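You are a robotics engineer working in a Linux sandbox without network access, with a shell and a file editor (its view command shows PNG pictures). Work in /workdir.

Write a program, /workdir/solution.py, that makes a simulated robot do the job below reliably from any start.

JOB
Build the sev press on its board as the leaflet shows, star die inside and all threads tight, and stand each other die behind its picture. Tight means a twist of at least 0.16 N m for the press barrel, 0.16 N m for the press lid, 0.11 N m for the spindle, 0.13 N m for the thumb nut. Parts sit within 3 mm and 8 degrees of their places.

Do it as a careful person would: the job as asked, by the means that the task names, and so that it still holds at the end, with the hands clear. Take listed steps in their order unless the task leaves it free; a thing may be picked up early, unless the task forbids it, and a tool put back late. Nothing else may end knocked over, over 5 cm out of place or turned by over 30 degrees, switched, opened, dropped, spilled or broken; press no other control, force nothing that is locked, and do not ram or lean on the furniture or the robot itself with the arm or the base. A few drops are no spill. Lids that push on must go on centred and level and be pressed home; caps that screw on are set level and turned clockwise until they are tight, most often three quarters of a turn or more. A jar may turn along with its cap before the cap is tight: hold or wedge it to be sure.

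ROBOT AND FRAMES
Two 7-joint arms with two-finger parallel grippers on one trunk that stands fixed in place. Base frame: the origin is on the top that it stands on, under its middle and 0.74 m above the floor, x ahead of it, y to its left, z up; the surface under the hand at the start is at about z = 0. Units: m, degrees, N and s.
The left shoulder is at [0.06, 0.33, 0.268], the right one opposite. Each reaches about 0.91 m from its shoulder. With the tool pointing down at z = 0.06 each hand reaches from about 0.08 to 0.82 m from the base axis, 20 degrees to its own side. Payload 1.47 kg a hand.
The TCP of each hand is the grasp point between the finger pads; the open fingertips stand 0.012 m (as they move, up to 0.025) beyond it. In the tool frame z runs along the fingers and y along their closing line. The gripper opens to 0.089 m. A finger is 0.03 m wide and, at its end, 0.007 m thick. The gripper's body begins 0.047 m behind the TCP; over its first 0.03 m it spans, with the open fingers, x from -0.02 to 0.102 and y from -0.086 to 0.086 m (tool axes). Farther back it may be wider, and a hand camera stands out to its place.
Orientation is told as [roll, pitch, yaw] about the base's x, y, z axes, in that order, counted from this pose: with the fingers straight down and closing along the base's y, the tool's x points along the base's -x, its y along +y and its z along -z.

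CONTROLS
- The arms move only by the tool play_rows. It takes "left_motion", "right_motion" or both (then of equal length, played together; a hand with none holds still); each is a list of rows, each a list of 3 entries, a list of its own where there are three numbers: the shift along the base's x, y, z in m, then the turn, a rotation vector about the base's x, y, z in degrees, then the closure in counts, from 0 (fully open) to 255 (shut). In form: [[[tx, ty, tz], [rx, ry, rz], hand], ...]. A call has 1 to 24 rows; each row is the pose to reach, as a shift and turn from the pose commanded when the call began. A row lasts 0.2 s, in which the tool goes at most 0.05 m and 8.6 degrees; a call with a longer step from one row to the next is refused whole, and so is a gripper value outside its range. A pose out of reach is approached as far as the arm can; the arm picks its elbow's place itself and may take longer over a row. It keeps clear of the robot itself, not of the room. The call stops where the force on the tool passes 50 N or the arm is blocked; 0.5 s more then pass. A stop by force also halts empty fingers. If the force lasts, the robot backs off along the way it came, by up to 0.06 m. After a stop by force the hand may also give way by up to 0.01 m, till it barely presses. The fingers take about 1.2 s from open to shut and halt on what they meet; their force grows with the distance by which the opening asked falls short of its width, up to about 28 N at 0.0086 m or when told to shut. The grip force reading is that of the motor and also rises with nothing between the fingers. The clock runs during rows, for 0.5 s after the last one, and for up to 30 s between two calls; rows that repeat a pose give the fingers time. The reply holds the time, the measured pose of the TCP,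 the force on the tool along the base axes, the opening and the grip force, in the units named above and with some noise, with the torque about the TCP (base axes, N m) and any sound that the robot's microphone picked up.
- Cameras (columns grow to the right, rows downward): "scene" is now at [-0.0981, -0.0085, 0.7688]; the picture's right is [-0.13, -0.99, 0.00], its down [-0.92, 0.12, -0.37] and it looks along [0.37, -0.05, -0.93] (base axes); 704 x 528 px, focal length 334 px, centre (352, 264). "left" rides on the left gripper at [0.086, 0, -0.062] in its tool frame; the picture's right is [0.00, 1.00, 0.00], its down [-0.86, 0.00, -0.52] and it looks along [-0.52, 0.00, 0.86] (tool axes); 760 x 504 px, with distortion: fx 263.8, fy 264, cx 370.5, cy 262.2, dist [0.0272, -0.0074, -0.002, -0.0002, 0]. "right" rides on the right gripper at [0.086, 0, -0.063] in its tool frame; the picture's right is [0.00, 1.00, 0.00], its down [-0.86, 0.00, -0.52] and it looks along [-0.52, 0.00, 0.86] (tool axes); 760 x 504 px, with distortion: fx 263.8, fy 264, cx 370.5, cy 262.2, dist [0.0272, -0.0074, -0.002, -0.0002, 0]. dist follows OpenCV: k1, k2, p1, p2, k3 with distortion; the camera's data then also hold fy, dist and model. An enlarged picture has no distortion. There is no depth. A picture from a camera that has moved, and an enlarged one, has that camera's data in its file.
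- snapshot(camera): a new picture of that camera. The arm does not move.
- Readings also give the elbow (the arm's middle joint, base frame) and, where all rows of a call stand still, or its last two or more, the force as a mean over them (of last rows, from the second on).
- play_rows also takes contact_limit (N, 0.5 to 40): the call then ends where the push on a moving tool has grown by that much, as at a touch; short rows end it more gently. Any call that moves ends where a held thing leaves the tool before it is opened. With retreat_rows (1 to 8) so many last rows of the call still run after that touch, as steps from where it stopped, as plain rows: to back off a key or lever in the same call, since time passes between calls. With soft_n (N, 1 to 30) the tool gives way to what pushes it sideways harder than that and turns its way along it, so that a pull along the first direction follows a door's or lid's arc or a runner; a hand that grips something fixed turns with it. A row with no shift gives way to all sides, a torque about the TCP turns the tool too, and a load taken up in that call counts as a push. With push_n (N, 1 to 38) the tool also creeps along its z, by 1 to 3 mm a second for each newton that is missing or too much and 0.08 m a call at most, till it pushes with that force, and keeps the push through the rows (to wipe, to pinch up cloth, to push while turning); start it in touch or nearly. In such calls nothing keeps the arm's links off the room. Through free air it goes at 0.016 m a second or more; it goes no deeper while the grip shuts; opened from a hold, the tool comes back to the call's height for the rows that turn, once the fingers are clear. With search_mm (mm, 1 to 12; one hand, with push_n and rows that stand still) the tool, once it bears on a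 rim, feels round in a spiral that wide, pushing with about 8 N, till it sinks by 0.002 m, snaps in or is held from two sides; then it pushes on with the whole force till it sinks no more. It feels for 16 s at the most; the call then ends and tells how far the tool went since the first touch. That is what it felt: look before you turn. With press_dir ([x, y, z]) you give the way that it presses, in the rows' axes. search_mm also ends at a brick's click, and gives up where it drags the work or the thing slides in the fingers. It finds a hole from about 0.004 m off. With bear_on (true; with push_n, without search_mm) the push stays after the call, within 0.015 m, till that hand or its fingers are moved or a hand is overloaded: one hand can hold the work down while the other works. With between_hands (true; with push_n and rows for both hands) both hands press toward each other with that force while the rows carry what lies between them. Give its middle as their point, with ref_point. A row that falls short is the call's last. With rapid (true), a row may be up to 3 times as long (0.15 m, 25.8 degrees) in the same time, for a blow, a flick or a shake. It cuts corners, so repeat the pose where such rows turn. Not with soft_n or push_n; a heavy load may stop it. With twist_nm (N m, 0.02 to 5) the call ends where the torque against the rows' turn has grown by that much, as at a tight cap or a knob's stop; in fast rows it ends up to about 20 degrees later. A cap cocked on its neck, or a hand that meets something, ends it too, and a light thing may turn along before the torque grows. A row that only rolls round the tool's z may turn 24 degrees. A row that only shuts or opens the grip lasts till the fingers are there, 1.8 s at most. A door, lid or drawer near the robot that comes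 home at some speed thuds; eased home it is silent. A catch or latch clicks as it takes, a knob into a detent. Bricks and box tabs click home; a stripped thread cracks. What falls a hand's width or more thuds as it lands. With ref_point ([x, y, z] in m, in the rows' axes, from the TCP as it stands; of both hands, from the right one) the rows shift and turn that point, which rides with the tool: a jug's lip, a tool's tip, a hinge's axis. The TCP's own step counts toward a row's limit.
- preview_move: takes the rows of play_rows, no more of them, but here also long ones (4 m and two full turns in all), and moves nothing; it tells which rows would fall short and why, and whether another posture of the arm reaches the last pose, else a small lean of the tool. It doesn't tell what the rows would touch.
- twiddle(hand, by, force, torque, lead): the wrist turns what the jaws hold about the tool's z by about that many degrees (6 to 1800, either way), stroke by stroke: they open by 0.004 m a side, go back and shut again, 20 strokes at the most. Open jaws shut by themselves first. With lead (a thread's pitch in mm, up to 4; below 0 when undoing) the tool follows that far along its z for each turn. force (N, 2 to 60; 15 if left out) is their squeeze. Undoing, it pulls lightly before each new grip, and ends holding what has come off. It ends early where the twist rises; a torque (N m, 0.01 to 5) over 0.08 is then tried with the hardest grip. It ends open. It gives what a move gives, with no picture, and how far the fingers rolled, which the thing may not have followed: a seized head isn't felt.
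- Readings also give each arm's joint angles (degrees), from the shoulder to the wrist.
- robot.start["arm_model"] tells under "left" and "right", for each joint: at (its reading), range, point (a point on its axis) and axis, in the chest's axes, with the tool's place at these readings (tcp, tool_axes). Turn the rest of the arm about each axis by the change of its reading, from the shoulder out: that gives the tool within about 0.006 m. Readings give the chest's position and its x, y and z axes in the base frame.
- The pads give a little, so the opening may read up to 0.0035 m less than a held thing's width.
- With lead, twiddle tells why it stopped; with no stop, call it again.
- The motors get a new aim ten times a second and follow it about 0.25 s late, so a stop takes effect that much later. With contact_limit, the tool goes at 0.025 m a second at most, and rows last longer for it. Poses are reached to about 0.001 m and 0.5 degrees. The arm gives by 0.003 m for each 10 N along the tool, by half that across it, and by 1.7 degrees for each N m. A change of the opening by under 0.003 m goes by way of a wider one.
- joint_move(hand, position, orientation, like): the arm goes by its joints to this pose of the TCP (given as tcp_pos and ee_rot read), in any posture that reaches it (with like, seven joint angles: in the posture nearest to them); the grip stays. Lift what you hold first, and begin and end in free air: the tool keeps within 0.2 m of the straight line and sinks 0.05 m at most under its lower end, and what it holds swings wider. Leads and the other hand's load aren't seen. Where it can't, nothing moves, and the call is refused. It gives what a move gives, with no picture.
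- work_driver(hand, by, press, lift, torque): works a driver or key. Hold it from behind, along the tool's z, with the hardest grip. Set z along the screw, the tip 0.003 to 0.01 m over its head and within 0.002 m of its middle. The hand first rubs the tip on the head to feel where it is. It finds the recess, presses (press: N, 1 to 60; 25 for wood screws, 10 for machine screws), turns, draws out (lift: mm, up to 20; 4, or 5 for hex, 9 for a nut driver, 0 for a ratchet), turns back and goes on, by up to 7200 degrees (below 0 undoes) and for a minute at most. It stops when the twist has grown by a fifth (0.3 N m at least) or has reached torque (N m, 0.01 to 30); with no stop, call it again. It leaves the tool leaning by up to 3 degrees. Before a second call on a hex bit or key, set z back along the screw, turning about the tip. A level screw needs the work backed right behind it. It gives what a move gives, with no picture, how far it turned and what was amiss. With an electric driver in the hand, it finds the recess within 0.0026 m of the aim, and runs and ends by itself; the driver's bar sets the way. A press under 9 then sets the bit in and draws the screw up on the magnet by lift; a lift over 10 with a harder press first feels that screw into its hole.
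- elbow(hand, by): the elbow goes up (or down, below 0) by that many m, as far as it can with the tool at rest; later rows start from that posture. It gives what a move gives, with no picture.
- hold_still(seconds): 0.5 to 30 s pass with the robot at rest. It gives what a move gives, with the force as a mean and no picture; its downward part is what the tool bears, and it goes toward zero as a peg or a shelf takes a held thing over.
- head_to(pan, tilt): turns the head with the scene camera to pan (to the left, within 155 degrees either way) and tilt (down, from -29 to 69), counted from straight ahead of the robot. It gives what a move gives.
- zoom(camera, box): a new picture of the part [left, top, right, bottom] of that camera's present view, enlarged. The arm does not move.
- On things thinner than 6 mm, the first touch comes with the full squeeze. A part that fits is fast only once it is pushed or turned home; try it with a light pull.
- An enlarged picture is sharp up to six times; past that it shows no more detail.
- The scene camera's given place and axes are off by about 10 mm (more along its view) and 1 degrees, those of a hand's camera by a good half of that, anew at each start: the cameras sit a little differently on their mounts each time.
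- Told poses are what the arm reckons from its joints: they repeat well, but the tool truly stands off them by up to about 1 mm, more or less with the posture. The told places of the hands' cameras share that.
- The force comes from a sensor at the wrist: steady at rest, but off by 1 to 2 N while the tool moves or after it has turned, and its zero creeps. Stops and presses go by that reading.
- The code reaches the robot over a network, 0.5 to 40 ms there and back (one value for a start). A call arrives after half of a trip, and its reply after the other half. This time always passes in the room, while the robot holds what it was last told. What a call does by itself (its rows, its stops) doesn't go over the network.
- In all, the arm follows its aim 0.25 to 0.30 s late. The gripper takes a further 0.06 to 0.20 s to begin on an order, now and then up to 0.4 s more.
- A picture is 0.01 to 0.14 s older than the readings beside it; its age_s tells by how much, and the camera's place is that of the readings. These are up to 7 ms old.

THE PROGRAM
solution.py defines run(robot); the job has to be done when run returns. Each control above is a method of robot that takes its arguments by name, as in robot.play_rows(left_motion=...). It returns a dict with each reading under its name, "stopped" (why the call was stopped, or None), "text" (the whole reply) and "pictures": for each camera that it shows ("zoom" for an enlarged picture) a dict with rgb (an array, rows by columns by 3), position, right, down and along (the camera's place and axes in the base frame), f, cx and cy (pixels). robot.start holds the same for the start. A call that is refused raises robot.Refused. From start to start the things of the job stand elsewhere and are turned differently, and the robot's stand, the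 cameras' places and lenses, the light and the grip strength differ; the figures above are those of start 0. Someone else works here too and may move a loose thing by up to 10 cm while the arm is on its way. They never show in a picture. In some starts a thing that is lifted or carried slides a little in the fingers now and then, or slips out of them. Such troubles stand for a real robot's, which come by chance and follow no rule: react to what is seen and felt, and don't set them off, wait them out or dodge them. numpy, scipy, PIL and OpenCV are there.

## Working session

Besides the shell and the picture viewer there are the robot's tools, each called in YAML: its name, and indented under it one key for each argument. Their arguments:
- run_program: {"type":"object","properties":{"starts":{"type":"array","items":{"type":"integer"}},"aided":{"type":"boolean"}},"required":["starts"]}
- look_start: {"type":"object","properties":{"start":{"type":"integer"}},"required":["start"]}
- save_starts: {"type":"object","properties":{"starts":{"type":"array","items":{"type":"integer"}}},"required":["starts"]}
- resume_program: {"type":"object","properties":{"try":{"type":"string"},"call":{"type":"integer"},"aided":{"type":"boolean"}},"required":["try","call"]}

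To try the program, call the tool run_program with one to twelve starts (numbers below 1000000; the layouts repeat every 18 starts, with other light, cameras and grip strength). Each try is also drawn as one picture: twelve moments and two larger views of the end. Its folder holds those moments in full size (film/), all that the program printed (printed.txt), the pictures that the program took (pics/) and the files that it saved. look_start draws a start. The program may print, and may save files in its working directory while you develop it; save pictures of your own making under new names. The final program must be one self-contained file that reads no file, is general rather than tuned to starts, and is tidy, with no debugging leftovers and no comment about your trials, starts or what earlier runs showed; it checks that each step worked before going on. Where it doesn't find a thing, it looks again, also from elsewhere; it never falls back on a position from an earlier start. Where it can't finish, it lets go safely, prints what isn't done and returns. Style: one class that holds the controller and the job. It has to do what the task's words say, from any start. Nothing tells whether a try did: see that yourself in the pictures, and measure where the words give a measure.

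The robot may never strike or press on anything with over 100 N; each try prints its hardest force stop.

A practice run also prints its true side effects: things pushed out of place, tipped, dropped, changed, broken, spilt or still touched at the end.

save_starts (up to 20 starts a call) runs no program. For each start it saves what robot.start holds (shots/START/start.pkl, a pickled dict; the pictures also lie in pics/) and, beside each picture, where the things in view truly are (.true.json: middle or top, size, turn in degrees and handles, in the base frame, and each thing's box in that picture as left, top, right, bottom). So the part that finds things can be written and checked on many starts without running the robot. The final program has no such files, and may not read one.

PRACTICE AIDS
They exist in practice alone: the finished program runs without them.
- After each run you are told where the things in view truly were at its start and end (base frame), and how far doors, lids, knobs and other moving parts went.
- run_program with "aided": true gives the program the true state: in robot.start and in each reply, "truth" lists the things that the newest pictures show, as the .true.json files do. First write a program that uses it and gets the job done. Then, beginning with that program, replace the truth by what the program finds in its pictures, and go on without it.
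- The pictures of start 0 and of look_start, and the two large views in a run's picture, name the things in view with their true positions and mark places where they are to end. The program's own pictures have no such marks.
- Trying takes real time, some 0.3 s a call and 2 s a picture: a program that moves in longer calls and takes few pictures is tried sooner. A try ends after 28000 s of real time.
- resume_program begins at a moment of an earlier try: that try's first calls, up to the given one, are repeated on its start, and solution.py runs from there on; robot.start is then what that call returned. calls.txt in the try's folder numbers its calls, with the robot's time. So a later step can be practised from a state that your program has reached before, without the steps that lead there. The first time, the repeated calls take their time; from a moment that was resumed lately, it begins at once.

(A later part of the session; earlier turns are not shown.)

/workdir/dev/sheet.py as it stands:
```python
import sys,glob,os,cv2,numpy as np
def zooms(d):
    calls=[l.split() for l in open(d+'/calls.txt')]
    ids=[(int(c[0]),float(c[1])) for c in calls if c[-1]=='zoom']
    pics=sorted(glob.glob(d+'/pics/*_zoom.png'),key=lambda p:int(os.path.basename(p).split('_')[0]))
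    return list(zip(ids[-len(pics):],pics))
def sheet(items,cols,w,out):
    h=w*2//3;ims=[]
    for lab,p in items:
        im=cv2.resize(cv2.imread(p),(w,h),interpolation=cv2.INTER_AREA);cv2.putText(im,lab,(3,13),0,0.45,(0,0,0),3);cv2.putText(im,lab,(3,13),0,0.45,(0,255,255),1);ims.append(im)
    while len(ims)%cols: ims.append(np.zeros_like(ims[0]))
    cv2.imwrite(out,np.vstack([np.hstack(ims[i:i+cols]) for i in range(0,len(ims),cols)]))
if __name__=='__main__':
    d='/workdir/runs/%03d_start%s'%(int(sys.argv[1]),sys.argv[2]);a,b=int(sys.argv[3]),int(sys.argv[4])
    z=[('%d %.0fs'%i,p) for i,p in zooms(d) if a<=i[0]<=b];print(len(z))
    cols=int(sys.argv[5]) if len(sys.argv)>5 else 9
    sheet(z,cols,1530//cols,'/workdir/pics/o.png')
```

```bash
cd /workdir; ls; wc -l solution.py; cmp solution.py dev/job.py; cat dev/verify.py; ls runs | tail -5
```

```text
__pycache__
dev
pics
runs
shots
solution.py
src
start0
2231 solution.py
import sys;sys.path.insert(0,'/workdir/dev')
from sheet import *
items=[]
for d in sorted(glob.glob('/workdir/runs/%03d_*'%int(sys.argv[1])),key=lambda d:int(d.split('start')[1])):
    k=d.split('start')[1];z=zooms(d);tw=[int(l.split()[0]) for l in open(d+'/calls.txt') if 'twiddle' in l]
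    if not tw: continue
    before=[p for i,p in z if i[0]<tw[0]]
    def starness(p):
        im=cv2.imread(p).astype(float);h,w=im.shape[:2];c=im[h//4:3*h//4,w//3:2*w//3]
        return ((c[...,2]>1.8*c[...,0])&(c[...,2]>90)).mean()
    back=int(dict(a.split('=') for a in sys.argv[2:]).get(k,10))
    items+=[(k+' star',before[-back]),(k+' end',z[-5][1])]
sheet(items,6,255,'/workdir/pics/o.png')
053_start133
053_start134
053_start135
053_start136
053_start137
```

```bash
cd /workdir; python3 dev/verify.py 53; cat dev/sheet.py; ls runs/053_start131 | head -20
```

```text
import sys,glob,os,cv2,numpy as np
def zooms(d):
    calls=[l.split() for l in open(d+'/calls.txt')]
    ids=[(int(c[0]),float(c[1])) for c in calls if c[-1]=='zoom']
    pics=sorted(glob.glob(d+'/pics/*_zoom.png'),key=lambda p:int(os.path.basename(p).split('_')[0]))
    return list(zip(ids[-len(pics):],pics))
def sheet(items,cols,w,out):
    h=w*2//3;ims=[]
    for lab,p in items:
        im=cv2.resize(cv2.imread(p),(w,h),interpolation=cv2.INTER_AREA);cv2.putText(im,lab,(3,13),0,0.45,(0,0,0),3);cv2.putText(im,lab,(3,13),0,0.45,(0,255,255),1);ims.append(im)
    while len(ims)%cols: ims.append(np.zeros_like(ims[0]))
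    cv2.imwrite(out,np.vstack([np.hstack(ims[i:i+cols]) for i in range(0,len(ims),cols)]))
if __name__=='__main__':
    d='/workdir/runs/%03d_start%s'%(int(sys.argv[1]),sys.argv[2]);a,b=int(sys.argv[3]),int(sys.argv[4])
    z=[('%d %.0fs'%i,p) for i,p in zooms(d) if a<=i[0]<=b];print(len(z))
    cols=int(sys.argv[5]) if len(sys.argv)>5 else 9
    sheet(z,cols,1530//cols,'/workdir/pics/o.png')
calls.txt
film
film.png
pics
printed.txt
solution.py
```

View /workdir/pics/o.png

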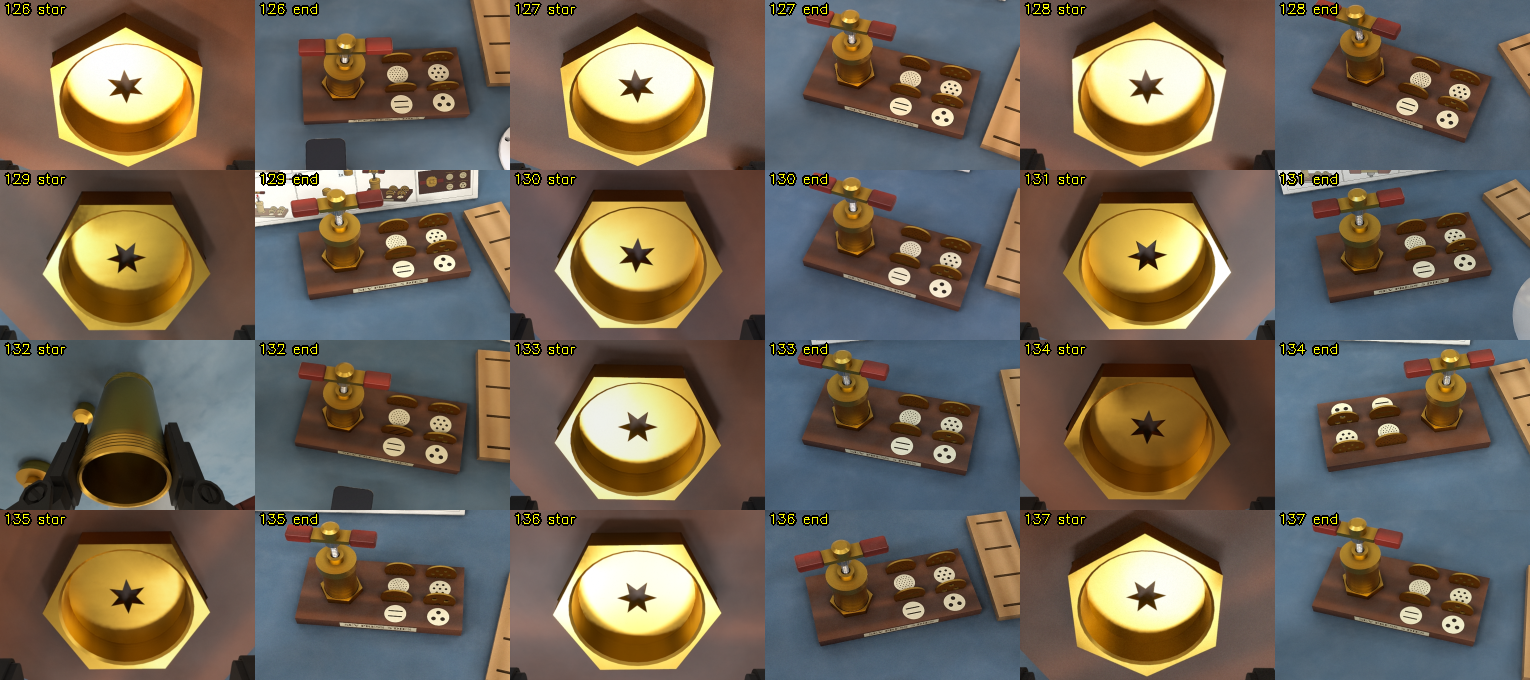

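```bash
cd /workdir; grep -n twiddle runs/053_start132/calls.txt | head -2; cat runs/053_start132/printed.txt | tail -20; T=$(grep twiddle runs/053_start132/calls.txt | head -1 | awk '{print $1}'); python3 dev/sheet.py 53 132 $((T-110)) $T 7
```

```text
353:353 567.5 s twiddle
446:446 779.6 s twiddle
Setback: the ribbon die slipped out of the fingers.
The press barrel is tight at 0.24 N m.
The press lid is tight at 0.25 N m.
The spindle is tight at 0.18 N m.
The thumb nut is tight at 0.18 N m.
The press is built and the dies stand in their slots.
30
```

View /workdir/pics/o.png

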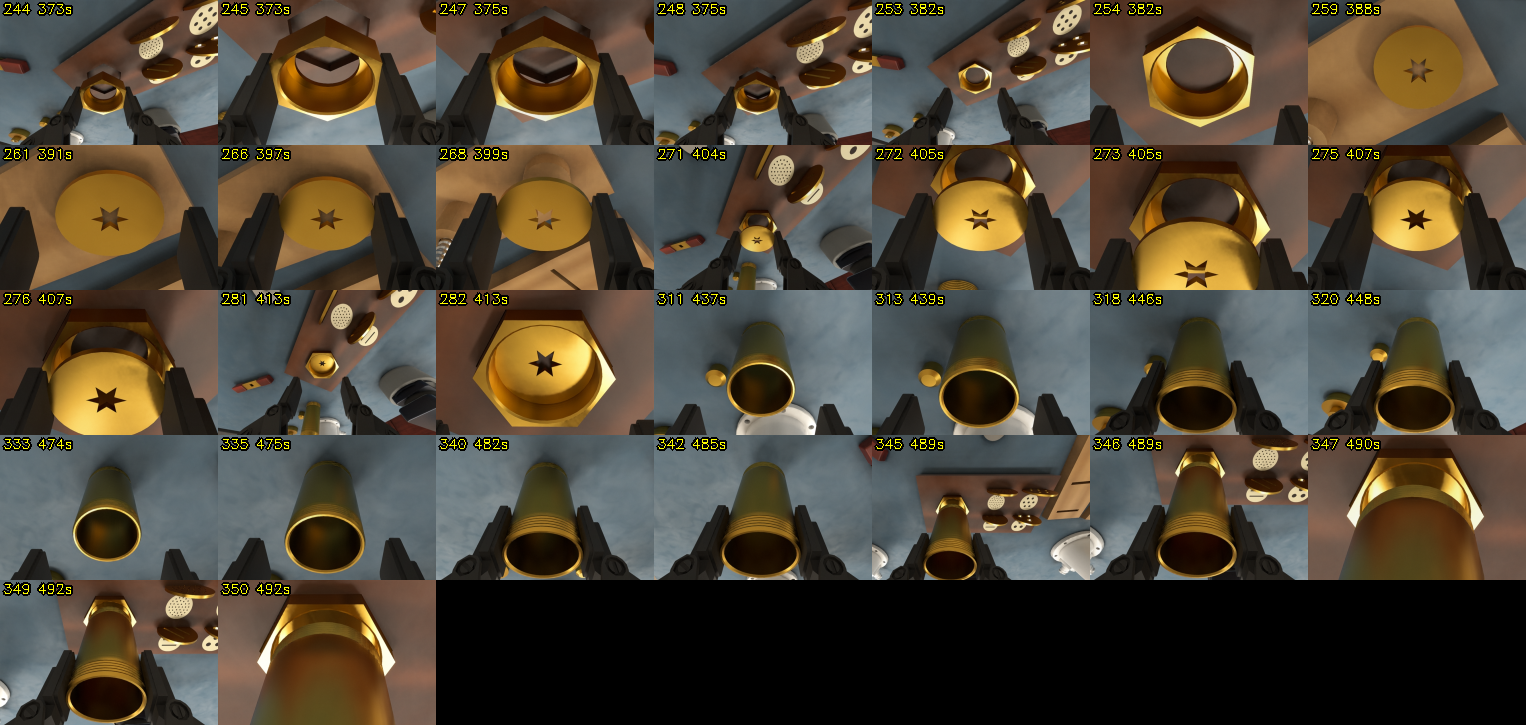

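```bash
cd /workdir; cmp solution.py runs/053_start131/solution.py && echo same; grep -nE "open\(|pickle|truth|imwrite|imread|np\.load|json" solution.py | head; grep -nE "^class |^def |^import|^from" solution.py; grep -niE "#.*(start [0-9]|trial|earlier run|debug)" solution.py | head; python3 -m pyflakes solution.py 2>&1 | head
```

```text
same
9:import collections
10:import contextlib
11:import itertools
13:import cv2
14:import numpy as np
15:from scipy.optimize import least_squares
16:from scipy.spatial.transform import Rotation
24:def pose(place=(0, 0, 0), axes=np.eye(3)):
30:def shift(x=0.0, y=0.0, z=0.0):
34:def turn(axis, degrees):
38:def inverse(a):
42:def carry(a, points):
46:def nudged(a, step):
51:def step_between(a, b):
56:def wrap(degrees, period=360):
60:def yaw_of(a):
64:def pointing_down(place, yaw):
69:def tool_yaw(a):
77:def circle(radius, z, x=0.0, y=0.0, count=40):
83:def line(a, b, count):
89:def polygon(corners, z, spacing):
95:def rectangle(length, width, z, spacing, x=0.0, y=0.0):
100:def around(radius, count, first=0.0):
104:def hexagon(across, z, x=0.0):
108:def moved(a, edges):
112:def box(x, y, z):
118:def tube(radius, z, bore=0.0, x=0.0, y=0.0):
123:def model(edges, solids, paint=(), limbs=(), period=0, tilts=180):
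134:def skin_of(solid, spacing=0.012):
146:def core_of(solid):
158:def convex_pieces(solid):
168:def rod(a, b, radius):
174:def distance(solids, points):
188:def placed(at, solids):
192:def holes(radius, middles, z, count):
196:def die_pattern(name, z):
209:def die_model(pattern=()):
215:def leaflet_model():
292:def finger_tip(opening):
297:def hand_solids(opening):
316:def told_camera(picture):
321:def pixels(view, seen):
326:def project(view, points):
330:def inside(view, at, margin=3):
335:def pixel_size(view, point):
339:def sample(image, at):
345:def smooth(view):
351:def edge_field(view, blur):
360:def colours(view):
383:def table_bounds(view):
393:def outline(shape, at, eye):
406:def in_sight(view, points, own, others, count=32):
420:def visible_edges(view, shape, at, others):
426:def normals(view, edges):
432:def edge_score(view, edges, offsets, field):
440:def paint_score(view, shape, at, offsets):
449:def square_grid(reach, step):
454:def search_edges(view, edges, at, reach, swing, plane=np.eye(3)):
473:def match_edges(view, edges, reach):
490:def edge_equations(view, edges, about, reach):
499:def tolerance(view, point):
504:def agreement(view, edges):
512:def fit_edges(sights, at, prior, slack, reaches=(4, 4, 3, 3, 2, 2, 1.6, 1.6)):
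524:def slack_of(millimetres, degrees, axes=np.eye(3)):
530:def candidates(view, shape, rests, spots, count):
547:def detect(view, shape, rests, spots, others, depth_error):
564:def attitudes(shape):
573:def silhouette(view, solids):
584:def coarser(view, point, size):
592:def paint_at(view, points):
597:def on_level(view, at, height):
603:def thinned(edges, spacing):
608:def metal_centre(views, shape, point, radius):
621:def lying_poses(views, shape, centre):
647:def fit_lying(views, shape, guess, rounds):
658:def lying_merit(view, shape, at, strictness):
674:def spin(axis, radians):
679:def arm_chain(arm, angles):
690:def arm_solve(arm, target, angles, wrist=None):
708:def joint_room(arm, angles):
713:def segment_points(a, b, count):
717:def between(a, b, length, degrees):
724:def along(start, waypoints, length, degrees):
729:def as_rows(start, poses, closure):
802:def from_shoulder(hand, point):
806:def easy_yaw(hand, point):
812:def clear_of_shoulder(hand, point):
818:def turned_over(name, at):
822:class SevPress:
2230:def run(robot):
python3.13: No module named pyflakes
```

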